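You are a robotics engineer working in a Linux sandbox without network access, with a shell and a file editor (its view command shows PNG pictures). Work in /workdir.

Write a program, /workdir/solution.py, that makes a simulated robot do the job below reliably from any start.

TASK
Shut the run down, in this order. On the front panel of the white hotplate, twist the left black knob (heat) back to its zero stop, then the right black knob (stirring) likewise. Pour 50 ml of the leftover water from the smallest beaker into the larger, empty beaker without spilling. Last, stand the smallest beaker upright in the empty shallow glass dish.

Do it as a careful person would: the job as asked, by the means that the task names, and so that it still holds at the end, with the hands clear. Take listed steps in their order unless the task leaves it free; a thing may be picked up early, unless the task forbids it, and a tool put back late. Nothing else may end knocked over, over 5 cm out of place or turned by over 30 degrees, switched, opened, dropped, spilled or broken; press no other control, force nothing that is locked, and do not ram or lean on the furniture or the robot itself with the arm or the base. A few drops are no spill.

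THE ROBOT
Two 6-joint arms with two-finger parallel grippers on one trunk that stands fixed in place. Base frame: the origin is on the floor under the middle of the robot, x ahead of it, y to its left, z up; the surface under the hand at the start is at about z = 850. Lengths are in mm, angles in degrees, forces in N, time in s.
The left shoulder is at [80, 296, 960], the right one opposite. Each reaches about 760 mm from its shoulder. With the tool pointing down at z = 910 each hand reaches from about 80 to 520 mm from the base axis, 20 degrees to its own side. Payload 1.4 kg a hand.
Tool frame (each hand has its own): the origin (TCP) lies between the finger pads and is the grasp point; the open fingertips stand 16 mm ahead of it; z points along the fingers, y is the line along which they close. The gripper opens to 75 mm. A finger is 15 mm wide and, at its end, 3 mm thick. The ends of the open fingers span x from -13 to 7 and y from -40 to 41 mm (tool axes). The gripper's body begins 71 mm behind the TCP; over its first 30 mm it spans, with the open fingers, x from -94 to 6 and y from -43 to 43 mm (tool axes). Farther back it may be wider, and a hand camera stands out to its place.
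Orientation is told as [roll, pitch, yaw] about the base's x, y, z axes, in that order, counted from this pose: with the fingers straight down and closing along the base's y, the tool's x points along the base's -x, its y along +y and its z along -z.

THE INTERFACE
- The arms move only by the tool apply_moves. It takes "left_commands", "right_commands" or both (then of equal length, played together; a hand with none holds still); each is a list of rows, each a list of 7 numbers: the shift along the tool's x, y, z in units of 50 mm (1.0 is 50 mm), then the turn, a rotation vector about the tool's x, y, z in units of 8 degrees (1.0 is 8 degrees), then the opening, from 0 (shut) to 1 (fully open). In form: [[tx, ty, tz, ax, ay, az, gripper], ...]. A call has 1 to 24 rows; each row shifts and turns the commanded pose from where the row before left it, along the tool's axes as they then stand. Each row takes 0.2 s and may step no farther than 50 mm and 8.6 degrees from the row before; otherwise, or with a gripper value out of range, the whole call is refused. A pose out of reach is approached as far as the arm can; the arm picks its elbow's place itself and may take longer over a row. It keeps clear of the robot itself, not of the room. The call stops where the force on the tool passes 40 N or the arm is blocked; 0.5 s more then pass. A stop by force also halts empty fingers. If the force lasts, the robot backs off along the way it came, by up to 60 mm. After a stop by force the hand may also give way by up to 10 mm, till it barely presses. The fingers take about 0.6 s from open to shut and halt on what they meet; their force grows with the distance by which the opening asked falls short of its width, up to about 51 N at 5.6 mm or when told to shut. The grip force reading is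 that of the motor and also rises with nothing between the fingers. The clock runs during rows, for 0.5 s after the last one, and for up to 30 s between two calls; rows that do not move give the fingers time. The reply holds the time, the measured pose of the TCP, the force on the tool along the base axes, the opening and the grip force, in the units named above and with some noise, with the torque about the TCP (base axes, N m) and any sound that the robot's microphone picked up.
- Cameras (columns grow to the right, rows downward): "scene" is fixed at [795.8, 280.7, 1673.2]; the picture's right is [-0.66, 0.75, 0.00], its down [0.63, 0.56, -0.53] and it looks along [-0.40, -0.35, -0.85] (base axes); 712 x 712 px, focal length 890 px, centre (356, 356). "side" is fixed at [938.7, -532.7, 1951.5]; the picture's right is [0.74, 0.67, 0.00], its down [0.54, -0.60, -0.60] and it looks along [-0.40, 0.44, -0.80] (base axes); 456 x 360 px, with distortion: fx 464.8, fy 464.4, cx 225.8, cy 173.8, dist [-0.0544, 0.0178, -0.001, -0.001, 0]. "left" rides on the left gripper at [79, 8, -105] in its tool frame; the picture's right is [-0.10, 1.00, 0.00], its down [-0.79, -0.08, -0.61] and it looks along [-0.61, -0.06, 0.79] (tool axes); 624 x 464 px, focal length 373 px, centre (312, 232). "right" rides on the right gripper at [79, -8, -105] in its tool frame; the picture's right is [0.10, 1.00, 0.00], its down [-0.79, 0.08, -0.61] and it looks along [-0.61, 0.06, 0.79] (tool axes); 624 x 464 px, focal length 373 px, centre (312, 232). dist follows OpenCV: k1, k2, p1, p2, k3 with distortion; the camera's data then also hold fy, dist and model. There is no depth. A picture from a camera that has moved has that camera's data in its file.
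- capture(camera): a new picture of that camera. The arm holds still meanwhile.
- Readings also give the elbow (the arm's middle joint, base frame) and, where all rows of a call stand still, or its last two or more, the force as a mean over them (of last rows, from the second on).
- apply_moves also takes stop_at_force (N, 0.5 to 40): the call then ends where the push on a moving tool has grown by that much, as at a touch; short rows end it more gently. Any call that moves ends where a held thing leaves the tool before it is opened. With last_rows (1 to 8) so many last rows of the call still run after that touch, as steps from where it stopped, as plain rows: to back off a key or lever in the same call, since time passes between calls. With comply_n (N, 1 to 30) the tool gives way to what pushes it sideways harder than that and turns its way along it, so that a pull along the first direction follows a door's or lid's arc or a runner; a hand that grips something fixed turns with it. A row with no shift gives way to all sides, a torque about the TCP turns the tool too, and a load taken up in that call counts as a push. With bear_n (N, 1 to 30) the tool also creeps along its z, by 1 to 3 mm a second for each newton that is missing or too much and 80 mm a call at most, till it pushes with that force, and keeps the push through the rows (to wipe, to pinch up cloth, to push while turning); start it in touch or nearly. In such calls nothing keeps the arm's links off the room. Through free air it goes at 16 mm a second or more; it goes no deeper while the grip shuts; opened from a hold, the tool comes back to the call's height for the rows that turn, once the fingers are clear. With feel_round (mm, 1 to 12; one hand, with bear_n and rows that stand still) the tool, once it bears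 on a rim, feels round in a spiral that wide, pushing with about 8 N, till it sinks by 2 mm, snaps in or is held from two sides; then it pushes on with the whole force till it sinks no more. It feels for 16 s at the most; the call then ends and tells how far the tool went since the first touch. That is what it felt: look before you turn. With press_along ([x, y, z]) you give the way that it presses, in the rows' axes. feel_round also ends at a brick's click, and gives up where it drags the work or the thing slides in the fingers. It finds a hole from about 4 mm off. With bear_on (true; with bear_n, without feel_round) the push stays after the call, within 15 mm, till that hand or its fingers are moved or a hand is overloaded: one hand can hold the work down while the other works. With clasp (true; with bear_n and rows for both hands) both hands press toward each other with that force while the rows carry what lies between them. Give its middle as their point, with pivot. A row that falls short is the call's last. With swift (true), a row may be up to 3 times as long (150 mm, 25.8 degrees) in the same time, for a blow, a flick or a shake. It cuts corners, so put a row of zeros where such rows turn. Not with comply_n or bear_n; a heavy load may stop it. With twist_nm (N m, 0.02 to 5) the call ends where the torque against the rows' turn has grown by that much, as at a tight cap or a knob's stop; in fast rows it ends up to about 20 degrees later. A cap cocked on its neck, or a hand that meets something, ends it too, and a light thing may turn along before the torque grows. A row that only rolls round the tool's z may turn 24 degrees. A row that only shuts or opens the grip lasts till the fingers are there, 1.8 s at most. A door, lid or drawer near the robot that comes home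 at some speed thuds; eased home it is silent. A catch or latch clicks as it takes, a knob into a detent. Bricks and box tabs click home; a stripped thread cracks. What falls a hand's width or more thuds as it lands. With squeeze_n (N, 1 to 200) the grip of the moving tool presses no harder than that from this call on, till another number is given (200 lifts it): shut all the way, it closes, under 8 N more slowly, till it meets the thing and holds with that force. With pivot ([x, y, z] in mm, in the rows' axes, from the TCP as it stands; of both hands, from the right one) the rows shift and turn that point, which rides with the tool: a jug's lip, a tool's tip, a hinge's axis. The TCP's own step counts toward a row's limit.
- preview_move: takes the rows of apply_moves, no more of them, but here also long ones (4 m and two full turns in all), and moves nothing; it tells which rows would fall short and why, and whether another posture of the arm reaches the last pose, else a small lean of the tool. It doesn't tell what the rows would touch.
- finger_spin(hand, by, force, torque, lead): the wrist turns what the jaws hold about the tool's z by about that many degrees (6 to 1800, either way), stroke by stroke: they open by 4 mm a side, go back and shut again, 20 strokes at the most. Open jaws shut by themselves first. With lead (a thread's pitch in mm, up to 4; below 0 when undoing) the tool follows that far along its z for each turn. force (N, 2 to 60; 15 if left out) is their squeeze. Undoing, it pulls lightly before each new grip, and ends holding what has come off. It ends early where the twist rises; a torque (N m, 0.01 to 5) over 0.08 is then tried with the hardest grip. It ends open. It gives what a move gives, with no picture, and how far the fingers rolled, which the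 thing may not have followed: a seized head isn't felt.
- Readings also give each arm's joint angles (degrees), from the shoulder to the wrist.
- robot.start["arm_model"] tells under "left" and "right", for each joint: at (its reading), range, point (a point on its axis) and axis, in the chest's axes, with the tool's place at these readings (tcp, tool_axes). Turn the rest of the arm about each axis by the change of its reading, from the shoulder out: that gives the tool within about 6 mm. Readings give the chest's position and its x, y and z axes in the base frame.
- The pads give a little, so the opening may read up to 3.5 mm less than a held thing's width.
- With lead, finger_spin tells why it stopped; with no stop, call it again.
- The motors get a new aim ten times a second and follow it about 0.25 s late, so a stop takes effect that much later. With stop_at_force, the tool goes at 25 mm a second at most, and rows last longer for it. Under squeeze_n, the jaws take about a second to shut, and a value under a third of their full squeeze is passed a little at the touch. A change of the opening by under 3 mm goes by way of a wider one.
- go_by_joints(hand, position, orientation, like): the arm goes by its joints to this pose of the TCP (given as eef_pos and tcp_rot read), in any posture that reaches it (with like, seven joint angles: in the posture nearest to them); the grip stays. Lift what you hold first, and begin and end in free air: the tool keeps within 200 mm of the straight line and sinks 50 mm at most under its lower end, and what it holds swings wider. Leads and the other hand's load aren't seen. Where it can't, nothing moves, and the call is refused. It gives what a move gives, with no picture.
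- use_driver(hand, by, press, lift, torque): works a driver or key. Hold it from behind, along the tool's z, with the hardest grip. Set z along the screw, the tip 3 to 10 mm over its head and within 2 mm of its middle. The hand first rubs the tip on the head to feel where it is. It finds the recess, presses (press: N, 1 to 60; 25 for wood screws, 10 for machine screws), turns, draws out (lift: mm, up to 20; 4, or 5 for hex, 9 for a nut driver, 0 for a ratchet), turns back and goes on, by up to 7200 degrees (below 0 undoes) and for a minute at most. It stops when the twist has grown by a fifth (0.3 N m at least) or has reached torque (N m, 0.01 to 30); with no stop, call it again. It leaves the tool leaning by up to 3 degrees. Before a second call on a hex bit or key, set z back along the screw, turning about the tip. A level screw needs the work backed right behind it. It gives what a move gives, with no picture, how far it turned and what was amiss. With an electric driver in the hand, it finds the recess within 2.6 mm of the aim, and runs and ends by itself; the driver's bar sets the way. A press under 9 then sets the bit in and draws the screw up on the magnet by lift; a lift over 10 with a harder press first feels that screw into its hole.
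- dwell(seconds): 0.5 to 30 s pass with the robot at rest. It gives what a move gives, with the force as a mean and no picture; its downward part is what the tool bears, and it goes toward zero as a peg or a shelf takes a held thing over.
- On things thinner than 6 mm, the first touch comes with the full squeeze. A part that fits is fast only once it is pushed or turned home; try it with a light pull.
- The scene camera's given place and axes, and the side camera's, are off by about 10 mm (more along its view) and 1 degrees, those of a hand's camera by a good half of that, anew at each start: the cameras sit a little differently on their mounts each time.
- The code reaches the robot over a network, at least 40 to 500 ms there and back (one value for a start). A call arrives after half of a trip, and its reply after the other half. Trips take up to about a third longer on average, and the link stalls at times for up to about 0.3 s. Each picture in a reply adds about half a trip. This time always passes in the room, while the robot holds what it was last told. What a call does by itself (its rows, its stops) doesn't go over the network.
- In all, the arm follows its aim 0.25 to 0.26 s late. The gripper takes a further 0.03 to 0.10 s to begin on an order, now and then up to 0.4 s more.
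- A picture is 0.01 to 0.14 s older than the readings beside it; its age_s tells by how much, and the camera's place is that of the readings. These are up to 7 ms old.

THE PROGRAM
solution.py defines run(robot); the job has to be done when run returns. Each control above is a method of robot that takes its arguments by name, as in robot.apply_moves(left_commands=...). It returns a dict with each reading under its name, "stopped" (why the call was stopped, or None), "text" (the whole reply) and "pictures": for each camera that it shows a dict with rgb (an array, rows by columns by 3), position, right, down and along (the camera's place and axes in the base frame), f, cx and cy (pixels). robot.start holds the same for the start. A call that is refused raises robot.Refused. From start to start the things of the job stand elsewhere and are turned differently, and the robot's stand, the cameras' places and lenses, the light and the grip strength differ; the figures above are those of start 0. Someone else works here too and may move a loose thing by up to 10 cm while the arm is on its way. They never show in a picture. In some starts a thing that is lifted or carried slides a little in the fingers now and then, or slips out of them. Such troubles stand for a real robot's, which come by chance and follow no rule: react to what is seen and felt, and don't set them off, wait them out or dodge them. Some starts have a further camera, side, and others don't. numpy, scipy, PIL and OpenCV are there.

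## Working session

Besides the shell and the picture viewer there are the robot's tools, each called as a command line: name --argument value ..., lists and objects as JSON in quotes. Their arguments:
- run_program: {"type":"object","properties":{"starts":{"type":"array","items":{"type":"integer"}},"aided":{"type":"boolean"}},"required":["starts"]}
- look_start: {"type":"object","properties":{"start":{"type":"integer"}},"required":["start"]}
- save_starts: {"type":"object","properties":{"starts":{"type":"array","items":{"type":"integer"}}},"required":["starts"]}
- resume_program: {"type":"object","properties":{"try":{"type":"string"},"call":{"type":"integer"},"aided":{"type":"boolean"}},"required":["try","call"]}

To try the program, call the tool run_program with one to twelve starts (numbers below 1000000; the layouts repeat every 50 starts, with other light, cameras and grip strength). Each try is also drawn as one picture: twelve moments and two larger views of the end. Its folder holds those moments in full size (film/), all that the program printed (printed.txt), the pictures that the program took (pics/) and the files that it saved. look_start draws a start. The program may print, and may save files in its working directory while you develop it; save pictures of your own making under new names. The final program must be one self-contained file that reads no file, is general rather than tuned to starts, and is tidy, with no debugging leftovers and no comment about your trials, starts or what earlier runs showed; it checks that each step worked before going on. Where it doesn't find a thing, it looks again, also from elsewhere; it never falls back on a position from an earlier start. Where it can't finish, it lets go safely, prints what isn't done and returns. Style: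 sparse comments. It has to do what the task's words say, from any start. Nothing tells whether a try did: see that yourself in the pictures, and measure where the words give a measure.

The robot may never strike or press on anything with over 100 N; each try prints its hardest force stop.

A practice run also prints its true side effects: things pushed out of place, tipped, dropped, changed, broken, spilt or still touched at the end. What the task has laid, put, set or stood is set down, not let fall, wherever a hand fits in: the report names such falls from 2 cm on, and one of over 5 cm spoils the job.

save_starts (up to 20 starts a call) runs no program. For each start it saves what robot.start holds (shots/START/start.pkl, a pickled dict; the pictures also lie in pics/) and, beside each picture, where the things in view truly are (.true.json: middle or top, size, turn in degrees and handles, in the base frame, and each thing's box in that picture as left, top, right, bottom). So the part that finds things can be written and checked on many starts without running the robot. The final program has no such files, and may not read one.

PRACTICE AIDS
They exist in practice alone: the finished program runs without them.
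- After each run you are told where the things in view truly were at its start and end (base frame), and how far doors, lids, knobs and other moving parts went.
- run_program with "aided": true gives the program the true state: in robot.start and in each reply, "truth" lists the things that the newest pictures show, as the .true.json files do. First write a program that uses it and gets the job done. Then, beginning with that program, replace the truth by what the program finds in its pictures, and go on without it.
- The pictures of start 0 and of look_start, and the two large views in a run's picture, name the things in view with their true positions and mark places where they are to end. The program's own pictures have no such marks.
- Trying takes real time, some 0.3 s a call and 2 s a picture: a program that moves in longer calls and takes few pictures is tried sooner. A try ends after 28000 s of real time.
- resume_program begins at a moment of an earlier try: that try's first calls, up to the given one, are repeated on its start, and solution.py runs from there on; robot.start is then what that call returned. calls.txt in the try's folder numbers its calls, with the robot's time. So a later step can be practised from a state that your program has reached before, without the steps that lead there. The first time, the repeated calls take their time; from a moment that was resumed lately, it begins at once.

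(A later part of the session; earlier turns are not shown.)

```bash
cd /workdir && cat src/c_hand.py src/d_sight.py
```

```text
OPEN = 75.
# Slices of a finger: tool z, least tool x, thickness. The greatest x is 6 throughout.
FINGER = np.array([[16.4, -3, 2.7], [8, -11, 4], [0.4, -18, 5.2], [-13, -30, 7.5], [-27, -42, 13], [-42, -55, 20],
                   [-57, -69, 26], [-71, -81, 27]])
FINGER_OUTER_EDGE = np.array([[5.8, 2.7, 14.3], [5.9, 7.5, -13.2], [6.3, 25.7, -57.2]])
FINGER_INNER_EDGE = np.array([[-2.7, 0.1, 16.4], [-17.6, 0.1, 0.4], [-41.7, 1.7, -26.8]])
PALM = mesh(np.linspace(-94, 6, 5), np.linspace(-50, 50, 5), [-71, -101])
JOINT_FRICTION = np.array([0.18, 0.42, 0.38, 0.33, 0.3, 0.25])
JOINT_SAG = np.array([0, 1.3, 1.0, 5.5, 5.5, 5.5])    # degrees per N m


def finger_slices(width, side):
    return [mesh(np.linspace(x, 6, 2 + int(-x / 16)), side * (width / 2 + np.array([0, s])), [z]) for z, x, s in FINGER]


def finger_outline(width):
    """Points on the fingers' edges as the camera sees them, their tangents, and the side on which the air is."""
    s = np.linspace(0.08, 0.92, 12)[:, None]
    parts = [((a + (b - a) * s + Y * width / 2) * [1, side, 1], unit(b - a) * [1, side, 1] + 0 * s, side * out + 0 * s)
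             for side in (1, -1) for edge, out in ((FINGER_OUTER_EDGE, 1), (FINGER_INNER_EDGE, -1))
             for a, b in zip(edge, edge[1:])]
    return [np.concatenate(column) for column in zip(*parts)]


class Hand:
    """One arm: its true pose from readings and pictures, and moves that make up for its soft joints."""

    def __init__(self, robot, name, lattice):
        start = robot.start
        self.robot, self.name, self.lattice = robot, name, lattice
        self.kin = Kinematics(start['arm_model'][name], np.array(start['chest position']))
        self.side = np.sign(self.kin.foot[1])
        self.error = np.zeros(9)    # six joint offsets and a shift of the base
        self.cov = np.diag(np.array([0.6, 0.6, 0.7, 2.5, 2.2, 2.5, 5, 5, 5]) ** 2)
        self.bias, self.way = np.zeros(6), np.zeros(6)
        self.grip, self.weight, self.held = 1., 0., None
        self.read(start)
        self.sent, self.goal = self.reading, self.q
        view, (p, R) = View(start['pictures'][name]), self.reading
        self.mount = self.given_mount = R.T @ (view.C - p), R.T @ view.M

    def read(self, reply):
        R = Rot.from_euler('xyz', reply[self.name + '_tcp_rot'], degrees=True).as_matrix() @ DOWN_POSE
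        self.reading = np.array(reply[self.name + '_eef_pos'], float), R
        self.q = self.kin.solve(*self.reading)[0]
        self.width = reply[self.name + '_width']
        self.force = np.array(reply[self.name + '_force'])

    @property
    def pose(self):
        p, R = self.kin.forward(self.q + self.error[:6])[:2]
        return p + self.error[6:], R

    @property
    def camera(self):
        p, R = self.pose
        return p + R @ self.mount[0], R @ self.mount[1]

    def solve(self, p, R):
        """Readings that give these true poses, their margin to the limits, and the places of the joints."""
        q, margin, joints = self.kin.solve(p - self.error[6:], R)
        q = q - self.error[:6]
        spare = np.minimum(q - self.kin.range[:, 0], self.kin.range[:, 1] - q).min(-1)
        return q, np.minimum(margin, spare), joints + self.error[6:]

    def sag(self, q):
        p, _, axes, points = self.kin.forward(q)
        return JOINT_SAG * np.sum(axes * np.cross(p - points, UP), -1) * self.weight / 1000

    def send(self, poses, **options):
        """Play commanded poses as rows. False if the arm was stopped or fell short."""
        for first in range(0, len(poses), 24):
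            rows = []
            for p, R in poses[first:first + 24]:
                p0, R0 = self.sent
                rows.append(np.r_[R0.T @ (p - p0) / 50, rotvec(R0.T @ R) / 8, self.grip].tolist())
                self.sent = p, R
            reply = self.robot.apply_moves(**{self.name + '_commands': rows}, **options)
            self.read(reply)
            if reply['stopped'] or 'out of reach' in reply['text']:
                self.sent, self.goal = self.reading, self.q
                return False
        return True

    def follow(self, P, R, learn=0.4, **options):
        """Go through true poses, one a row, leading each joint by its friction and sag."""
        poses, last, anchor = [], self.sent, self.q
        for q in self.solve(P, R)[0]:
            moving = abs(q - anchor) > 0.08
            self.way = np.where(moving, np.sign(q - anchor), self.way)
            anchor = np.where(moving, q, anchor)
            command = q + self.bias + self.sag(q) + JOINT_FRICTION * self.way
            pose = self.kin.forward(np.clip(command, self.kin.range[:, 0] + 0.7, self.kin.range[:, 1] - 0.7))[:2]
            parts = 1 + int(max(norm(pose[0] - last[0]) / 45, norm(rotvec(last[1].T @ pose[1])) / 8))
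            poses += zip(*between(last, pose, np.arange(1, parts + 1) / parts))
            last, self.goal = pose, q
        arrived = self.send(poses, **options)
        if arrived:
            self.bias = np.clip(self.bias + learn * np.clip(self.goal - self.q, -1, 1), -2, 2)
        return arrived

    def glide(self, P, R, speed=150., rate=30., **options):
        """Go along a path of true poses with a soft start and end."""
        p0, R0 = self.pose
        P, R = np.r_[[p0], P], np.r_[[R0], R]
        turns = rotvec(R[1:] @ R[:-1].transpose(0, 2, 1))
        swing = abs(np.diff(self.solve(P, R)[0], axis=0)).max(1)
        cost = np.max([norm(np.diff(P, axis=0)) / speed, norm(turns) / rate, swing / (1.5 * rate)], 0) + 1e-6
        clock = np.r_[0, np.cumsum(cost)]
        pace = np.ones(int(clock[-1] / 0.2) + 3)
        pace = np.minimum(pace, np.minimum(np.cumsum(pace), np.cumsum(pace)[::-1]) / 3)
        at = np.interp(np.cumsum(pace) / pace.sum() * clock[-1], clock, np.arange(len(P)))
        i = np.minimum(at.astype(int), len(turns) - 1)
        s = (at - i)[:, None]
        return self.follow(P[i] + (P[i + 1] - P[i]) * s, spin(turns[i] * s) @ R[i], **options)

    def line(self, p, R, **options):
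        return self.glide(*between(self.pose, (p, R), np.linspace(0, 1, 9)[1:]), **options)

    def settle(self, p, R, within=2., tries=2):
        for _ in range(tries):
            now = self.pose
            if norm(now[0] - p) < within and norm(rotvec(now[1].T @ R)) < 0.6 * within:
                break
            if not self.follow(np.array([p] * 2), np.array([R] * 2), learn=0.5):
                return False
        return True

    def jaws(self, width, squeeze=200):
        self.grip = width / OPEN
        self.send([self.sent] * (3 if width else 6), squeeze_n=squeeze)

    def wait(self, seconds):
        self.read(self.robot.dwell(seconds=seconds))

    def capture(self):
        """A picture taken once the arm has come to rest."""
        for _ in range(3):
            view, (p, R) = View(self.robot.capture(camera=self.name)['pictures'][self.name]), self.reading
            note('rest', norm(view.C - p - R @ self.given_mount[0]))
            if norm(view.C - p - R @ self.given_mount[0]) < 1.5:
                break
            self.wait(0.5)
        view.width = self.width
        return view

    def look(self):
        """Take a picture, and correct the pose by the holes in it."""
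        view = self.capture()
        view.C, view.M = self.mount
        view.in_hand = copy.deepcopy(view)
        view.hide(PALM)
        for side in (1, -1):
            slices = finger_slices(self.width, side)
            for a, b in zip(slices, slices[1:]):
                view.hide(np.r_[a, b])
        if self.held:
            view.hide(self.held.wall())
        view.C, view.M = self.camera
        self.loosen(1)
        fit = view.fit_lattice()
        view.sure = fit is not None and self.correct(*fit)
        if fit and not view.sure and np.trace(fit[2][:3, :3]) < np.radians(0.25) ** 2:
            self.loosen(7)    # a sharp fit outweighs the readings
            view.sure = self.correct(*fit)
        (view.C, view.M), view.tool = self.camera, self.pose
        return view

    def loosen(self, amount):
        self.cov += np.diag((amount * np.array([0.1, 0.12, 0.12, 0.2, 0.2, 0.2, 0.4, 0.4, 0.4])) ** 2)

    def correct(self, C, M, cov):
        """Kalman step. Tilt and height go first, as they tell which lattice cell the camera is over."""
        _, _, axes, points = self.kin.forward(self.q + self.error[:6])
        C0, M0 = self.camera
        H = np.zeros((6, 9))
        H[:3, :6] = np.radians(axes.T)
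        H[3:, :6] = np.radians(np.cross(axes, C0 - self.error[6:] - points).T)
        H[3:, 6:] = np.eye(3)
        S = H @ self.cov @ H.T + cov + np.diag([0.001 ** 2] * 3 + [0.3 ** 2] * 3)
        miss = np.r_[np.radians(rotvec(M @ M0.T)), C - C0]
        known = [0, 1, 2, 5]
        expected = S[3:5, known] @ np.linalg.solve(S[np.ix_(known, known)], miss[known])
        origin = self.lattice.get('origin', expected - miss[3:5])
        miss[3:5] = expected - off_lattice(miss[3:5] + origin - expected)
        if miss @ np.linalg.solve(S, miss) > 60:
            self.loosen(3)
            return False
        self.lattice['origin'] = origin
        gain = self.cov @ H.T @ np.linalg.inv(S)
        self.error = self.error + gain @ miss
        self.cov = self.cov - gain @ S @ gain.T
        return True

    def find_mount(self, views):
        """Fit the camera's true place on the hand to the outline of the dark fingers in these pictures."""
        def camera(x):
            return self.given_mount[0] + x[:3], spin(x[3:]) @ self.given_mount[1]

        def outline(view, x):
            P, T, out = finger_outline(view.width)
            uv = view.project(P, camera(x))
            normal = unit(view.project(P + T, camera(x)) - uv)[:, ::-1] * [1, -1]
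            return uv, normal * np.sign(normal[:, :1]) * out

        shifts = mesh(span(14, 1.), span(14, 1.), span(32, 2.)) @ self.given_mount[1].T
        score = 0
        for view in views:
            P, _, out = finger_outline(view.width)
            slope = cv2.Sobel(blur(view.log, 2), cv2.CV_32F, 1, 0)
            score += np.clip(sample(slope, view.project(P - shifts[:, None], self.given_mount)), -0.5, 0.5) @ out[:, 0]
        x, share = fit_outline(views, outline, np.r_[shifts[np.argmax(score)], 0, 0, 0], [20, 20, 20, 0.4, 0.4, 0.4])
        self.mount = camera(x)
        self.mount_fit = share  # dbg
        return share > 0.5


class Glass:
    """A round vessel: the radii of its wall, rim and base as they show in a picture, its height and its rim's depth."""

    def __init__(self, name, wall, rim, base, height, bead):
        self.name, self.wall, self.rim, self.base, self.height, self.bead = name, wall, rim, base, height, bead

    def outline(self, foot, axes, eye, grown=0.):
        """Points and tangents of each part as seen from the eye: near and far rim, near base, and tall sides."""
        local = ((eye - foot)[..., None, :] @ axes) * [1, 1, 0]
        near, side = unit(local), np.cross(UP, unit(local))
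        steps = np.arange(18)[:, None]
        angle = np.radians(steps * 10 - 85)
        out, along = near * np.cos(angle) + side * np.sin(angle), side * np.cos(angle) - near * np.sin(angle)
        top = UP * (self.height - self.bead * (steps % 2) + grown / 2)
        parts = [(sign * out * (self.rim + grown) + top, along) for sign in (1, -1)]
        parts.append((out * (self.base + grown) + UP * (1.9 - grown / 2), along))
        if self.height > self.wall:
            share = np.minimum(self.wall / norm(local), 0.99)[..., None]
            for sign in (1, -1):
                edge = (near * share + sign * side * np.sqrt(1 - share ** 2)) * (self.wall + grown)
                parts.append((edge + UP * self.height * (0.06 + steps * 0.047), UP + 0 * out))
        P, T = (np.concatenate(column, -2) for column in zip(*parts))
        return place(foot, axes, P), T @ np.swapaxes(axes, -1, -2)

    def evidence(self, view, sigma, foot, axes, grown=0.):
        """For each part, how well the picture's edges follow it and how much of it is in view."""
        found = agreement(view, edge_field(view, sigma), *self.outline(foot, axes, view.C, grown))
        return np.reshape(found, (2, len(foot), -1, 18)).mean(-1)


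SMALL = Glass('small beaker', 24.6, 28.2, 23.6, 71., 2.)
LARGE = Glass('larger beaker', 33.6, 37.3, 32., 96., 2.6)
DISH = Glass('dish', 43.4, 43.4, 43., 13.8, 0.)
GLASSES = LARGE, SMALL, DISH


def edge_field(view, sigma):
    """Direction of the edges as a doubled angle, of length near 1 where they stand out of the grain."""
    if sigma not in view.fields:
        smooth = blur(np.sqrt(view.gray + 4), 0.8)
        gx, gy = cv2.Scharr(smooth, -1, 1, 0), cv2.Scharr(smooth, -1, 0, 1)
        xx, xy, yy = (blur(a, sigma) for a in (gx * gx, gx * gy, gy * gy))
        strength = xx + yy + 4 * np.percentile((xx + yy)[view.free > 0], 25)
        view.fields[sigma] = np.dstack([(yy - xx) / strength, -2 * xy / strength, 1 + 0 * xy]) * view.free[..., None]
    return view.fields[sigma]


def agreement(view, field, P, T):
    """How well the picture's edges run along the tangents T at the points P, and whether these are in view."""
    uv = view.project(P)
    u, v = np.moveaxis(unit(view.project(P + T) - uv), -1, 0)
    found = sample(field, uv)
    return found[..., 0] * (u * u - v * v) + found[..., 1] * 2 * u * v, found[..., 2]


def verdict(fit, known):
    """Agreement over the parts, in which a part that is missing weighs the most."""
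    share = np.clip(fit / (known + 0.1), -0.1, 1)
    return (np.sum(np.sqrt(share + 0.1) * known, -1) / (known.sum(-1) + 0.1)) ** 2 - 0.1


def glass_score(views, glass, spots, sigma, grown=0., floor=0.):
    """Agreement with the glass standing at each of the spots, and the number of whole views behind it."""
    feet = np.c_[spots, np.full(len(spots), TABLE + floor)]
    total = np.zeros((2, len(feet), 5 if glass.height > glass.wall else 3))
    for view in views:
        near = np.flatnonzero((abs(view.project(feet + UP * glass.height / 2) - view.centre) < view.centre + 60).all(1))
        for first in range(0, len(near), 3000):
            part = near[first:first + 3000]
            total[:, part] += glass.evidence(view, sigma, feet[part], np.eye(3), grown)
    return verdict(*total), total[1].mean(-1)


def match_glass(views, glass, spots, floor=0., least=0.):
    """The best place for the glass near these spots, how far it stands out of its surroundings, and how much is seen."""
    def scores(spots, sigma, grown=0.):
        score, seen = glass_score(views, glass, spots, sigma, grown, floor)
        return np.where(seen >= least, score, -0.1), seen

    def contrast(spots, sigma):
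        score, seen = scores(spots, sigma)
        return score - np.maximum(scores(spots, sigma, 8.)[0], 0), score, seen

    spots = spots[np.argsort(-scores(spots, 1.8)[0])[:600]]
    spots = spots[np.argmax(contrast(spots, 1.8)[0])] + mesh(span(4, 0.5), span(4, 0.5))
    fit, score, seen = contrast(spots, 1.)
    best = np.argmax(score)
    return spots[best], fit[best], seen[best]


BORE, FLOOR, BRIM = 23., 2., 66.    # the small beaker's inner radius, the height of its floor, and its depth
ML_PER_MM = np.pi * BORE ** 2 / 1000


def brim_volume(tilt):
    """What the small beaker holds at this tilt, away from its spout."""
    x = np.linspace(-1, 1, 101)
    depth = np.maximum(BRIM - BORE * (1 - x) * np.tan(np.radians(tilt))[..., None], 0)
    return ML_PER_MM * np.average(depth, -1, np.sqrt(1 - x * x))


def brim_tilt(volume):
    return np.interp(-volume, -brim_volume(np.arange(88.)), np.arange(88.))


class Hold:
    """The small beaker in the fingers: the tool's dip and roll that have it upright, and its foot from the TCP then."""

    def __init__(self, dip, foot=(6, 0, -40), roll=0.):
        self.dip, self.roll, self.offset = dip, roll, np.array(foot, float)
        self.axes = np.swapaxes(turn(X, roll) @ aim(0, dip), -1, -2)
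        self.foot = (self.axes @ self.offset[..., None])[..., 0]
        self.by_rim = self.offset[..., 2] < -52

    def wall(self, below=0.):
        rings = toward(np.arange(0, 360, 30.))[:, None] * 27 + np.linspace(-below, SMALL.height, 6)[:, None] * UP
        return place(self.foot, self.axes, rings.reshape(-1, 3))

    def stream_gap(self, way):
        """How far ahead of the finger's edge the water leaves the rim when poured this way."""
        edge = (FINGER_INNER_EDGE - self.foot) @ self.axes
        return SMALL.wall * np.cos(np.radians(way)) - np.interp(SMALL.height, edge[:, 2], edge[:, 0])

    def tool(self, foot, axes):
        """Tool poses that give the beaker this foot and these axes."""
        R = axes @ self.axes.T
        return foot - R @ self.foot, R

    def vary(self, view, sigma, *steps):
        """The best fit to the picture among these changes of dip, roll and foot."""
        tries = np.r_[self.dip, self.roll, self.offset] + mesh(*steps)
        holds = Hold(tries[:, 0], tries[:, 2:], tries[:, 1])
        score = verdict(*SMALL.evidence(view, sigma, holds.foot, holds.axes))
        best = tries[np.argmax(score)]
        return Hold(best[0], best[2:], best[1]), score.max()

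    def refit(self, view):
        """The hold that the picture shows, how well it fits, and whether the beaker has slid."""
        fine = span(3, 0.5), span(1, 0.5), span(1.5, 0.3)
        same, fit = self.vary(view, 1., [0], [0], *fine)
        best = same, fit + 0.1, False
        drops = np.arange(-68 - self.offset[2], 4, 1.5)
        for hold in (same, self.vary(view, 1.8, span(12, 4.), span(12, 3.), span(9, 3.), [0], drops)[0]):
            for _ in range(2):
                hold = hold.vary(view, 1., span(3, 1.), span(2, 1.), span(1, 1.), span(1, 1.), span(1, 0.5))[0]
                hold, better = hold.vary(view, 1., [0], [0], *fine)
            note('refit', same, fit, hold, better)
            change = max(abs(hold.dip - self.dip), abs(hold.roll - self.roll), 1.5 * abs(hold.offset[2] - self.offset[2]))
            if better > max(best[1], 0.3) and change > 5.5:
                best = hold, better, True
        return best if best[2] else (same, fit, False)

    def level_scores(self, view, levels):
        """Agreement with the near and far edge of the water's surface at each of these heights over the foot."""
        angle = np.r_[span(70, 5.), span(70, 5.) + 180]
        up = self.axes.T @ view.tool[1][2]
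        P, T = (ring - UP * (ring @ up / up[2])[:, None] for ring in (toward(angle) * SMALL.base, toward(angle + 90)))
        P = place(self.foot, self.axes, P + levels[:, None, None] * UP)
        return agreement(view.in_hand, edge_field(view.in_hand, 1.), P, T @ self.axes.T)[0].mean(1)


KNOB_HEIGHT = 19.
KNOB_SIDE = {'heat': 23., 'stirring': -23.}
KNOB_ZERO = 140.    # the pointer's angle at the stop, anticlockwise from straight up


def rectangle(low, high, half):
    """Points round a rectangle on the panel, and the way outward at each."""
    long, short = mesh([low, high], np.linspace(2 - half, half - 2, 12), [0]), mesh(np.arange(low + 2, high, 3.), [-half, half], [0])
    return np.r_[long, short], np.r_[np.repeat([-X, X], 12, 0), np.sign(short) * Y]


class Panel:
    """The hotplate's sloping panel. Its origin lies between the knobs; its axes are up the slope, left and outward."""
    HEIGHT, SLOPE = TABLE + 65, 35.
    BORDER, WINDOW = rectangle(-18.6, 36.9, 46.8), rectangle(17., 29.8, 32.9)

    def __init__(self, origin, heading):
        self.origin, self.heading = origin, heading
        self.axes = turn(UP, heading) @ turn(Y, -self.SLOPE)

    def pixels(self, view, points):
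        return view.project(place(self.origin, self.axes, points))

    def likeness(self, view, width):
        """For many panels at once, how well the picture shows them dark on white and with a red display window."""
        rgb = blur(view.rgb.astype(np.float32), 0.8)
        red = np.clip(5 * (rgb[..., 0] - rgb[..., 1:].max(-1)) / (rgb[..., 0] + 30) - 0.4, 0, 1)
        near = sample(red, self.pixels(view, mesh([23], span(24, 12.), [0]))).mean(1) > 0.3
        panels, score = Panel(self.origin[near], self.heading[near]), np.zeros(len(near))
        for (points, out), layer in ((self.BORDER, -1.5 * blur(view.log, 0.8)), (self.WINDOW, red)):
            layers = np.dstack([layer, view.free])
            for w in (width / 3, width):
                inner, outer = (sample(layers, panels.pixels(view, points + s * out)) for s in (-w, w))
                score[near] += (np.clip((inner - outer)[..., 0], -0.2, 1) * inner[..., 1] * outer[..., 1]).mean(1) / 4
        return score

    def search(self, views, doubt, *stages):
        """The panel near this one, or None. Each stage gives an edge width and the changes of x, y, z and heading."""
        best = np.r_[self.origin, self.heading]
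        for width, *changes in stages:
            tries = best + mesh(*changes)
            score = sum(Panel(tries[:, :3], tries[:, 3]).likeness(view, width) for view in views)
            best = tries[np.argmax(score - doubt * norm(tries[:, :3] - self.origin) ** 2)]
        Panel.last_score = score.max()  # dbg
        return Panel(best[:3], best[3]) if score.max() > 0.25 else None

    @classmethod
    def anywhere(cls, views):
        return cls(np.array([650, 130, cls.HEIGHT]), 0.).search(
            views, 0, (4., span(200, 4.), span(270, 4.), [0], span(24, 12.)), (2., span(6, 1.), span(4, 1.), [0], span(8, 1.)))

    def nearby(self, view):
        return self.search([view], 5e-4, (2.4, *[span(12, 1.5)] * 3, [0]), (1.2, *[span(2, 0.5)] * 3, span(2, 0.5)))

    def read_knob(self, view, knob):
        """Degrees by which the knob stands off its zero stop, or None if its pointer does not show."""
        tries = mesh(np.arange(-150, 170, 2.), span(3.6, 0.3), span(2, 1.))
        along, across = toward(tries[:, :1]), toward(tries[:, :1] + 90)
        middle = [0, KNOB_SIDE[knob], KNOB_HEIGHT] + along * (5.5 + tries[:, 2:, None]) + across * tries[:, 1:2, None]
        line, layers = middle + along * span(3, 0.5)[:, None], np.dstack([view.log, view.free])
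        band = [sample(layers, self.pixels(view, line + across * s)) for s in (-0.5, 0.5, -1.5, 1.5)]
        ridge = (np.minimum(band[0], band[1]) - np.maximum(band[2], band[3]))[..., 0] * band[0][..., 1]
        score = (ridge.mean(1) + np.percentile(ridge, 20, axis=1)) / 2 * (1 - 0.008 * norm(tries[:, 1:]) ** 2)
        Panel.last_ridge = score.max()  # dbg
        return KNOB_ZERO - tries[np.argmax(score), 0] if score.max() > 0.24 else None
```

```bash
cd /workdir && cat src/e_room.py src/f_job.py
```

```text
PARK = {'left': (np.array([320., 220, 1065]), aim(-10, 36)), 'right': (np.array([320., -300, 1065]), aim(10, 36))}
SLIDE = 20.    # how far the held beaker can slide before its rim catches


def solid(*outside):
    """Signed distance to a body, from the distances to the outside of its faces."""
    outside = np.stack(np.broadcast_arrays(*outside), -1)
    return norm(np.maximum(outside, 0)) + np.minimum(outside.max(-1), 0)


def arm_body(hand, P, R, width, held, slack=0.):
    """Balls for the arm at these poses and for what it holds, with slack to slide down; and the margin of the reach."""
    parts = [(np.concatenate(finger_slices(width, 1) + finger_slices(width, -1)), 1), (PALM, 4),
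             (mesh([-44], [0], [-125, -160]), 36), (mesh([88], [0], [-117]), 24),
             (np.linspace([0, 0, -138], [70, 0, -122], 4), 10)]
    if held:
        parts.append((held.wall(0 if held.by_rim else slack), 1))
    _, margin, joints = hand.solve(P, R)
    arm = np.array([[1, 0, 0], [0.8, 0.2, 0], [0.6, 0.4, 0], [0.3, 0.7, 0], [0, 1, 0], [0, 0, 1]]) @ joints
    points = np.concatenate([place(P, R, np.concatenate([p for p, _ in parts])), arm], -2)
    return points, np.r_[np.concatenate([np.full(len(p), r) for p, r in parts]), 35, 35, 35, 35, 42, 42], margin


class Room:
    """Where things stand, and ways for a hand between them."""

    def __init__(self, hands):
        self.hands, self.spot, self.panel = hands, {}, None

    def gap(self, points, skip=()):
        height = points[..., 2] - TABLE
        gaps = [np.full(height.shape, 1e3)]
        for glass, spot in self.spot.items():
            if glass not in skip:
                gaps.append(solid(norm(points[..., :2] - spot) - glass.rim - 2, height - glass.height - 1))
        if self.panel:
            ahead, left, up = np.moveaxis((points - self.panel.origin) @ turn(UP, self.panel.heading), -1, 0)
            gaps.append(solid(40 - ahead, abs(left) - 80))    # the cell and its tubes
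            gaps.append(solid(95 - ahead, up + 5))    # the racks
            gaps.append(solid(200 - left, -330 - ahead))    # the hoses by the wall
            if Panel not in skip:
                off_panel = (points - self.panel.origin) @ self.panel.axes[:, 2]
                gaps.append(solid(-27 - ahead, abs(left) - 77, off_panel - KNOB_HEIGHT * (abs(left) < 45)))
        return np.min(gaps, 0)

    def floor(self, glass, spot):
        """The height over the table at which the glass stands at this spot."""
        return 4. if glass is SMALL and DISH in self.spot and norm(spot - self.spot[DISH]) < 30 else 0.

    def space(self, spots, *skip):
        """Free radius round these spots on the table."""
        return self.gap(np.c_[spots, np.full(len(spots), TABLE + 10)], skip)

    def clearance(self, hand, P, R, width=None, held=None, skip=(), slack=0., parked=True):
        """Least gap round hand and arm at these poses, and the margin to the limits of the reach."""
        points, radii, margin = arm_body(hand, P, R, width or hand.width, held, slack)
        gap = (np.minimum(self.gap(points, skip), points[..., 2] - TABLE + 12) - radii).min(-1)
        for other in self.hands:
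            if other is not hand:
                pose = PARK[other.name] if parked else other.pose
                balls = np.r_[other.solve(*pose)[2], place(*pose, np.array([[-30, 0, -60], [60, 0, -120]]))]
                for ball, radius in zip(balls, (60, 55, 55, 85, 50)):
                    gap = np.minimum(gap, (norm(points - ball) - radii).min(-1) - radius)
        return gap, margin

    def route(self, hand, p, R, skip=()):
        """Poses from where the hand is to (p, R): the straight way, lifted or drawn back as needed. Or None."""
        start = hand.pose
        count = int(max(norm(p - start[0]) / 20, norm(rotvec(R @ start[1].T)) / 6)) + 3
        shape = count, 12, 5
        cells = mesh(*map(np.arange, shape))

        def poses(cells):
            P, turned = between(start, (p, R), cells[:, 0] / (count - 1))
            return P + cells[:, 1:2] * 17 * UP + cells[:, 2:] * 35 * unit((hand.kin.foot - P) * [1, 1, 0]), turned

        P, turned = poses(cells)
        gap, margin = self.clearance(hand, P, turned, held=hand.held, skip=skip, slack=SLIDE, parked=False)
        ends = [0, np.ravel_multi_index((count - 1, 0, 0), shape)]
        free = (gap > min(2, gap[ends].min() - 1)) & (margin > min(1.5, margin[ends].min() - 0.5))
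        toll = 1 + 40 * np.maximum(1 - gap / 25, 0) ** 2 + 10 * np.maximum(1 - margin / 6, 0) ** 2 + 100 * np.maximum(6 - gap, 0)
        if hand.held:
            toll += (P[:, 2] - TABLE) / 60
        beside = (cells[:, None] + mesh(*[[-1, 0, 1]] * 3)).astype(int)
        a, k = np.nonzero(((beside >= 0) & (beside < shape)).all(-1) & free[:, None])
        b = np.ravel_multi_index(beside[a, k].T, shape)
        a, b = a[free[b]], b[free[b]]
        length = norm(P[a] - P[b]) + 5 * abs(cells[a, 0] - cells[b, 0])
        graph = coo_matrix((length * (toll[a] + toll[b]) + 1e-3, (a, b)), shape=(len(cells),) * 2)
        before = dijkstra(graph.tocsr(), indices=0, return_predecessors=True)[1]
        path = ends[1:]
        while path[-1] > 0:
            path.append(before[path[-1]])
        if path[-1] < 0:
            return None
        path = cells[path[::-1]]
        path[1:-1] = (path[:-2] + 2 * path[1:-1] + path[2:]) / 4
        return poses(path[1:])


SURVEY = {'left': [((340, 80, 1060), -12, 62), ((330, 210, 1060), -3, 62), ((430, 150, 1030), -5, 70), ((400, 0, 1040), -32, 66)],
          'right': [((330, -270, 1060), 8, 62), ((350, -100, 1060), 15, 62), ((440, -220, 1030), 10, 70), ((400, -20, 1040), 32, 66)]}
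BENCH = mesh(np.arange(290, 770, 3.5), np.arange(-420, 400, 3.5))
SURE = 0.3    # least contrast of a glass that is taken as found


class Bench:
    """Moves the hands about and keeps track of where things are."""

    def __init__(self, robot):
        lattice = {}
        self.hands = [Hand(robot, name, lattice) for name in ('left', 'right')]
        self.robot, self.room = robot, Room(self.hands)
        self.lost, self.marks = True, {}

    def check(self, hand, arrived):
        if hand.held and hand.width < 45:
            hand.held, hand.weight, self.lost = None, 0., True
            raise Again('the beaker slipped out of the fingers')
        if not arrived:
            self.lost = True
            raise Again(f'the {hand.name} arm was stopped on its way')

    def travel(self, hand, p, R, skip=()):
        """Go by a free way; where that is lower than the glass, in short legs with a look before each."""
        route = self.room.route(hand, p, R, skip)
        if not route:
            self.lost = True
            raise Again(f'the {hand.name} hand has no free way')
        P, R = route
        points, radii, _ = arm_body(hand, P, R, hand.width, hand.held, SLIDE)
        stops = np.flatnonzero((points[..., 2] - radii).min(-1) < TABLE + LARGE.height + 8)[::7]
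        pace = dict(speed=100, rate=25) if hand.held else {}
        for i, leg in enumerate(np.split(np.arange(len(P)), stops)):
            if i:
                self.watch()
            if len(leg):
                self.check(hand, hand.glide(P[leg], R[leg], **pace))

    def creep(self, hand, p, R, speed=50):
        self.watch()
        self.check(hand, hand.line(p, R, speed=speed, rate=20) and hand.settle(p, R))

    def park(self, hand):
        p, R = PARK[hand.name]
        if hand.held:
            R = turn(UP, -10 * hand.side) @ hand.held.axes.T
        if norm(hand.pose[0] - p) > 20 or norm(rotvec(R @ hand.pose[1].T)) > 8:
            self.travel(hand, p, R)

    def make_way(self, hand):
        for other in self.hands:
            if other is not hand:
                self.park(other)

    def draw_back(self):
        """Lift the hands over the glass and open those that are empty."""
        for hand in self.hands:
            p, R = hand.pose
            height = TABLE + (180 if hand.held else 150)
            if p[2] < height - 10 and (self.lost or not hand.held):
                hand.line(p * [1, 1, 0] + UP * height, R, speed=80)
            if not hand.held and hand.width < OPEN - 5:
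                hand.jaws(OPEN)

    def prepare(self):
        """Lift the hands off the table and find where their cameras sit."""
        for hand in self.hands:
            p, R = hand.pose
            hand.line(p * [1, 1, 0] + UP * (TABLE + 135), R)
            views = []
            for heading in (0, -12, -24):
                p, R = PARK[hand.name]
                hand.line(p, turn(UP, heading * hand.side) @ R)
                for width in (30, OPEN):
                    hand.jaws(width)
                    views.append(hand.capture())
                if hand.find_mount(views):
                    break
            else:
                raise Trouble(f'the {hand.name} camera does not show the fingers')

    def open_spots(self, glass, spots):
        return spots[self.room.space(spots, *([LARGE] if glass is LARGE else [SMALL, DISH])) > 20]

    def survey(self):
        """Find the hotplate and all the glass on the table, from more places if need be."""
        room, views = self.room, {hand: [] for hand in self.hands[::-1] if not hand.held}
        wanted = GLASSES if len(views) == 2 else (LARGE, DISH)
        for first in (0, 2):
            for hand in views:
                self.make_way(hand)
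                for p, heading, dip in SURVEY[hand.name][first:first + 2]:
                    self.travel(hand, np.array(p, float), aim(heading, dip))
                    views[hand] += [view for view in [hand.look()] if view.sure]
            if not room.panel:
                self.align(views)
            everything = sum(views.values(), [])
            room.panel = Panel.anywhere(everything) or room.panel
            before, room.spot = room.spot, {}
            for glass in wanted:
                spot, contrast, seen = match_glass(everything, glass, self.open_spots(glass, BENCH), least=0.8)
                note('survey', glass, spot, contrast, seen)
                if contrast > SURE:
                    room.spot[glass] = spot
            self.lost = not room.panel or len(room.spot) < len(wanted)
            room.spot = {**before, **room.spot}
            if not self.lost:
                return self.watch()
        raise Trouble('not everything could be found')

    def align(self, views):
        """Shift the left hand's frame by whole holes until both hands see the glass in the same places."""
        left, right = self.hands
        for glass in (SMALL, LARGE, DISH):
            (a, fit_a, _), (b, fit_b, _) = (match_glass(views[hand], glass, BENCH, least=0.8) for hand in (right, left))
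            note('align', glass, a - b, round(fit_a, 2), round(fit_b, 2))
            if min(fit_a, fit_b) > SURE and norm(a - b) < 40 and norm(off_lattice(a - b)) < 6:
                shift = np.r_[a - b + off_lattice(a - b), 0]
                left.error[6:] += shift
                for view in views[left]:
                    view.C = view.C + shift
                return

    def watch(self):
        """Start over if the scene camera no longer shows a glass where it has shown it."""
        view = View(self.robot.capture(camera='scene')['pictures']['scene'])
        for hand in self.hands:
            points, radii, _ = arm_body(hand, *hand.pose, hand.width, hand.held)
            view.hide_balls(points, radii + 25)
        note('scene', view, self.room.spot)
        for glass, spot in self.room.spot.items():
            known, shown, usual = self.marks.get(glass, (np.inf, None, None))
            new = norm(spot - known) > 15
            around = spot + mesh(span(36, 2.), span(36, 2.)) if new else shown[None]
            found, contrast, seen = match_glass([view], glass, around, self.room.floor(glass, spot))
            note('watch', glass, new, found - spot, contrast, usual, seen)
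            if new and seen > 0.8 and contrast > SURE:
                self.marks[glass] = spot, found, contrast
            elif not new and seen > 0.6 and contrast < usual / 3:
                self.marks[glass], self.lost = (known, shown, -np.inf), True
                raise Again(f'the {glass.name} seems to have been moved')

    def see(self, hand, target=None):
        """Look, update the hold and the target's place, and start over if any glass has been moved."""
        view, room = hand.look(), self.room
        if hand.held:
            hold, fit, slid = hand.held.refit(view.in_hand)
            note('hold', hold, fit, hand, view)
            hand.held = hold if fit > 0.25 else hand.held
            if slid:
                raise Again('the beaker has slid in the fingers')
        for glass, spot in room.spot.items():
            found, contrast, seen = match_glass([view], glass, spot + mesh(span(6, 2.), span(6, 2.)), room.floor(glass, spot))
            note('track', glass, found, contrast, seen, glass is target)
            if contrast > 0.2 and seen > 0.12:
                room.spot[glass] = found if glass is target else spot
            elif glass is target or (seen > 0.7 and contrast < 0.12):
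                around = self.open_spots(glass, spot + mesh(span(120, 2.5), span(120, 2.5)))
                found, contrast, seen = match_glass([view], glass, around, least=0.6)
                note('search', glass, found, contrast, seen)
                if contrast > 0.35:
                    room.spot[glass] = found
                    raise Again(f'the {glass.name} has been moved')
                if glass is target:
                    self.lost = True
                    raise Again(f'the {glass.name} does not show where it was')
        return view
```

```bash
cd /workdir && cat src/h_beaker.py src/i_run.py
```

```text
POUR = 50.
CARRY = 40.    # height of the beaker's foot when it is carried
HOLDS = (Hold(41), 0), (Hold(36), 1), (Hold(47), 3), (Hold(32, (6, 0, -47)), 6), (Hold(55), 8)    # with their drawbacks
WAYS = 45, -45, 55, -55, 63, -63, 70, -70    # where on the rim the water may leave, from straight ahead
STATIONS = (80, 60), (55, 0), (0, 0)    # back and up from the grasp


def best(options):
    return max(options, key=lambda option: option[0])


class Beaker:
    """Picks up the small beaker, pours from it and sets it down."""

    def __init__(self, bench):
        self.bench, self.room, self.hands = bench, bench.room, bench.hands
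        self.at_first = self.water = None

    @staticmethod
    def stand_pose(hold, spot, heading, back=0., up=0.):
        return hold.tool(np.r_[spot, TABLE + up] - toward(heading) * back, turn(UP, heading))

    def merit(self, hand, P, R, width, held, skip):
        gap, margin = self.room.clearance(hand, P, R, width, held, skip)
        tight = np.maximum(8 - gap, 0) + 2 * np.maximum(4 - margin, 0)
        return np.where((gap > 3) & (margin > 1), np.minimum(gap, 30) + 2 * np.minimum(margin, 12) - 8 * tight, -np.inf)

    def plan_stand(self, hand, hold, spot, skip=(SMALL,)):
        """Merit and heading of the best way to take or leave the beaker at this spot."""
        turns = span(75, 5.)
        headings = bearing(spot - hand.kin.foot[:2]) + turns
        merit = np.min([self.merit(hand, *self.stand_pose(hold, spot, headings, *station), OPEN, None, skip)
                        for station in STATIONS + ((0, CARRY),)], 0) - 0.12 * abs(turns)
        return merit.max(), headings[np.argmax(merit)]

    def plan_dish(self, hand, hold):
        return self.plan_stand(hand, hold, self.room.spot[DISH], (SMALL, DISH))

    def pour_poses(self, hold, heading, way, tilts):
        """Poses that tilt the beaker toward heading + way, with its lip over the larger one before the water comes."""
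        early = max(brim_tilt(self.at_first or 72) - 10, 5)
        over, aside = 12 + (abs(way) - 45) / 10, (abs(way) - 45) / 3
        tilt, late = np.radians(tilts), np.radians(np.maximum(tilts, early))
        lift = np.minimum(33 / np.tan(late) + over / np.sin(late), SMALL.height * np.cos(late) + over + 2)
        gap = np.interp(tilts, [0, early], [22, over])
        short = np.where(tilts < early, np.maximum(38 + gap / np.cos(tilt) - lift * np.tan(tilt), 5), 5)
        out = toward(heading + way)
        middle = np.r_[self.room.spot[LARGE], TABLE + LARGE.height] + toward(heading + way + 90 * np.sign(way)) * aside
        lip = middle - out * short[..., None] + UP * lift[..., None]
        tipped = turn(np.cross(UP, out), tilts)
        return hold.tool(lip - tipped @ (out * 27 + UP * SMALL.height), tipped @ turn(UP, heading))

    def plan_pour(self, hand, hold):
        """Merit, heading and way of the best pour."""
        tilts = np.linspace(0, brim_tilt((self.at_first or 70) - POUR) + 5, 7)
        options = [(-np.inf, None, None)]
        for way in [way for way in WAYS if hold.stream_gap(way) > 3 and not hold.by_rim]:
            drawback = 0.4 * (abs(way) - 45) + 3 * max(10 - hold.stream_gap(way), 0)
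            for off in span(70, 10.):
                heading = bearing(self.room.spot[LARGE] - hand.kin.foot[:2]) + off
                poses = self.pour_poses(hold, heading, way, tilts)
                if self.room.clearance(hand, *poses, 54, None, [SMALL])[0].min() > 6:
                    merit = self.merit(hand, *poses, 54, hold, [SMALL, LARGE]).min()
                    options.append((merit - 0.1 * abs(off + way / 2) - drawback, heading, way))
        return best(options)

    def holder(self):
        return next((hand for hand in self.hands if hand.held), None)

    def fetch(self, use, *later):
        """Get the beaker into a hand that can put it to this use, by way of the other hand if need be."""
        for _ in range(4):
            holder = self.holder()
            if holder and use(holder, holder.held)[0] > -np.inf:
                self.bench.make_way(holder)
                return holder
            grips = [(use(hand, hold)[0] - drawback, hand, hold) for hand in self.hands for hold, drawback in HOLDS]
            merit, *taker = best(grips)
            note('taker', merit, *taker)
            if merit == -np.inf:
                break
            if holder:
                self.put_aside(holder, *taker)
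                continue
            options = []
            for worth, hand, hold in grips:
                ease, heading = self.plan_stand(hand, hold, self.room.spot[SMALL])
                worth = max(worth, merit - 70) + sum(0.6 * max(step(hand, hold)[0], 10) for step in later)
                options.append((ease + worth, hand, hold, heading))
            merit, *grasp = best(options)
            note('pick', merit, *grasp)
            if merit == -np.inf:
                break
            self.pick(*grasp)
        raise Trouble('the small beaker cannot be taken to where it is needed')

    def put_aside(self, hand, taker, hold):
        """Stand the beaker on a free place from which the taker can get it with this hold."""
        self.bench.make_way(hand)
        spots = mesh(np.arange(340, 620, 25.), span(350, 25.))
        options = [(-np.inf, None, None)]
        for spot, room in zip(spots, self.room.space(spots, SMALL) - 27):
            if room > 15:
                merit, heading = self.plan_stand(hand, hand.held, spot)
                merit = min(merit, self.plan_stand(taker, hold, spot)[0])
                options.append((merit + 0.3 * min(room, 60) - norm(spot - hand.pose[0][:2]) / 25, spot, heading))
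        merit, spot, heading = best(options)
        note('relay', merit, spot, heading)
        if merit == -np.inf:
            raise Trouble('there is no free place for the small beaker')
        self.bench.travel(hand, *self.stand_pose(hand.held, spot, heading, 0, CARRY))
        self.bench.see(hand)
        self.set_down(hand, spot, heading)

    def pick(self, hand, hold, heading):
        bench, room = self.bench, self.room
        bench.make_way(hand)
        for back, up in STATIONS:
            pose = self.stand_pose(hold, room.spot[SMALL], heading, back, up)
            (bench.travel if up else bench.creep)(hand, *pose)
            bench.see(hand, SMALL)
        pose = self.stand_pose(hold, room.spot[SMALL], heading)
        bench.check(hand, hand.settle(*pose, within=4.5))
        hand.jaws(0, 48)
        note('closed', hand.width)
        if not 47 < hand.width < 58:
            hand.jaws(OPEN)
            bench.lost = True
            raise Again('the fingers missed the beaker')
        spot = room.spot.pop(SMALL)
        p, R = hand.pose
        ahead = np.clip((spot - p[:2]) @ toward(heading)[:2], *(hold.offset[0] + np.array([-4, 4])))
        hand.held, hand.weight = Hold(np.degrees(np.arcsin(-R[2, 2])), (ahead, 0, TABLE - p[2])), 1.3
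        hand.loosen(3)
        bench.check(hand, hand.line(p + UP * CARRY, R, speed=40))
        bench.see(hand)

    def set_down(self, hand, spot, heading):
        bench = self.bench
        bench.creep(hand, *self.stand_pose(hand.held, spot, heading, 0, CARRY))
        p, R = self.stand_pose(hand.held, spot, heading, 0, self.room.floor(SMALL, spot))
        for depth in (2, 7, 12):
            before = hand.pose[0][2]
            bench.check(hand, hand.line(p - depth * UP, R, speed=20, learn=0))
            note('down', hand.pose[0] - p, hand.force)
            if not p[2] + 1.5 < hand.pose[0][2] < before - 0.7:
                break
        self.room.spot[SMALL] = spot + (hand.pose[0] - p)[:2]
        hand.held, hand.weight = None, 0.
        if depth > 2:
            hand.follow(*(part[None] for part in hand.pose), learn=0)
        hand.jaws(OPEN)
        hand.loosen(3)
        p, R = hand.pose
        for back, up in ((55, 20), STATIONS[0]):
            bench.check(hand, hand.line(p - toward(heading) * back + UP * up, R, speed=60))
        bench.see(hand, SMALL)

    def gauge(self, views, low, high):
        """The water in the held beaker, known to lie between low and high."""
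        levels = np.arange(low, high, 0.25) / ML_PER_MM + FLOOR
        score = np.mean([hold.level_scores(view, levels) for view, hold in views], 0)
        note('level', levels, score)
        return (levels[np.argmax(score)] - FLOOR) * ML_PER_MM if score.max() > 0.3 else None

    def poured_enough(self):
        return self.at_first and self.at_first - self.water > POUR - 4

    def pour(self):
        """Pour in two goes. The first shows how many degrees early the water runs, as it does near the spout."""
        bench, views = self.bench, []
        if self.poured_enough():
            return
        hand = self.fetch(self.plan_pour, self.plan_dish)
        _, heading, way = self.plan_pour(hand, hand.held)
        note('pour', hand, heading, way)
        for back, up in ((70, 25), (0, 0)):
            p, R = (a[0] for a in self.pour_poses(hand.held, heading, way, np.zeros(1)))
            bench.travel(hand, p - toward(heading) * back + UP * up, R)
            hand.wait(1.5)
            views.append((bench.see(hand, LARGE), hand.held))
        if self.at_first:
            self.water = self.gauge(views, self.water - 12, self.water + 4) or self.water
        else:
            self.at_first = self.water = self.gauge(views, POUR, 100)
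        if not self.at_first:
            raise Again('the water level does not show')
        rest, lead, doubt = self.at_first - POUR, 0., 13
        for go in range(4):
            if self.poured_enough():
                return
            goal = rest + 22 if go == 0 and self.water > rest + 35 else rest
            tilt = self.tip(hand, heading, way, brim_tilt(goal) - lead)
            hand.wait(3)
            self.water = brim_volume(tilt + lead)
            self.water = self.gauge([(bench.see(hand), hand.held)], self.water - doubt, self.water + 6) or self.water
            lead, doubt = brim_tilt(self.water) - tilt, 6
            note('poured', self.at_first - self.water, lead)
        raise Trouble('the water does not run as it should')

    def tip(self, hand, heading, way, goal):
        """Tilt to the goal and back, briskly, since a slow stream creeps down the outside. Returns the tilt reached."""
        bench = self.bench

        def tilt():
            return np.degrees(np.arccos((hand.pose[1] @ hand.held.axes)[2, 2]))

        def sweep(end, rate):
            poses = self.pour_poses(hand.held, heading, way, np.linspace(tilt(), end, 20)[1:])
            bench.check(hand, hand.glide(*poses, rate=rate))
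            note('tilt', end, tilt())

        try:
            sweep(brim_tilt(self.at_first) - 10, 15)
            bench.see(hand)
            sweep(goal, 24)
            hand.wait(2)
            bench.see(hand)
            return tilt()
        finally:
            if hand.held:
                self.water = min(self.water, brim_volume(tilt()))
                sweep(0, 20)

    def stand_in_dish(self):
        bench, room = self.bench, self.room
        if self.holder() or not room.floor(SMALL, room.spot[SMALL]):
            hand = self.fetch(self.plan_dish)
            heading = self.plan_dish(hand, hand.held)[1]
            for back, up in ((80, 60), (0, CARRY)):
                bench.travel(hand, *self.stand_pose(hand.held, room.spot[DISH], heading, back, up))
                bench.see(hand, DISH)
            self.set_down(hand, room.spot[DISH], heading)
        if not room.floor(SMALL, room.spot[SMALL]):
            raise Again('the small beaker is not in the dish')


def attempt(bench, step, *arguments):
    for _ in range(8):
        try:
            if bench.lost:
                bench.survey()
            return step(*arguments)
        except Again as change:
            print(f'Starting the step over: {change}.')
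            bench.draw_back()
    raise Trouble('it had to start over too often')


def finish(bench, beaker):
    """Set down what is still held and take the hands out of the way."""
    for _ in range(4):
        try:
            bench.draw_back()
            holder = beaker.holder()
            if holder:
                beaker.put_aside(holder, holder, holder.held)
            for hand in bench.hands:
                bench.park(hand)
            return
        except Again as change:
            print(f'Clearing the hands anew: {change}.')


def run(robot):
    bench = Bench(robot)
    knobs, beaker = Knobs(bench), Beaker(bench)
    steps = {'turn the heat to zero': (knobs.zero, 'heat'), 'turn the stirring to zero': (knobs.zero, 'stirring'),
             'pour the water': (beaker.pour,), 'stand the beaker in the dish': (beaker.stand_in_dish,)}
    try:
        bench.prepare()
        for name in list(steps):
            bench.lost |= name == 'pour the water'
            attempt(bench, *steps[name])
            del steps[name]
        print(f'Done, with about {beaker.at_first - beaker.water:.0f} ml poured.')
    except (Trouble, robot.Refused) as trouble:
        print(f'Stopped: {trouble}. Not done: {", ".join(steps)}.')
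    try:
        finish(bench, beaker)
    except (Trouble, robot.Refused) as trouble:
        print(f'The hands could not be cleared: {trouble}.')
```

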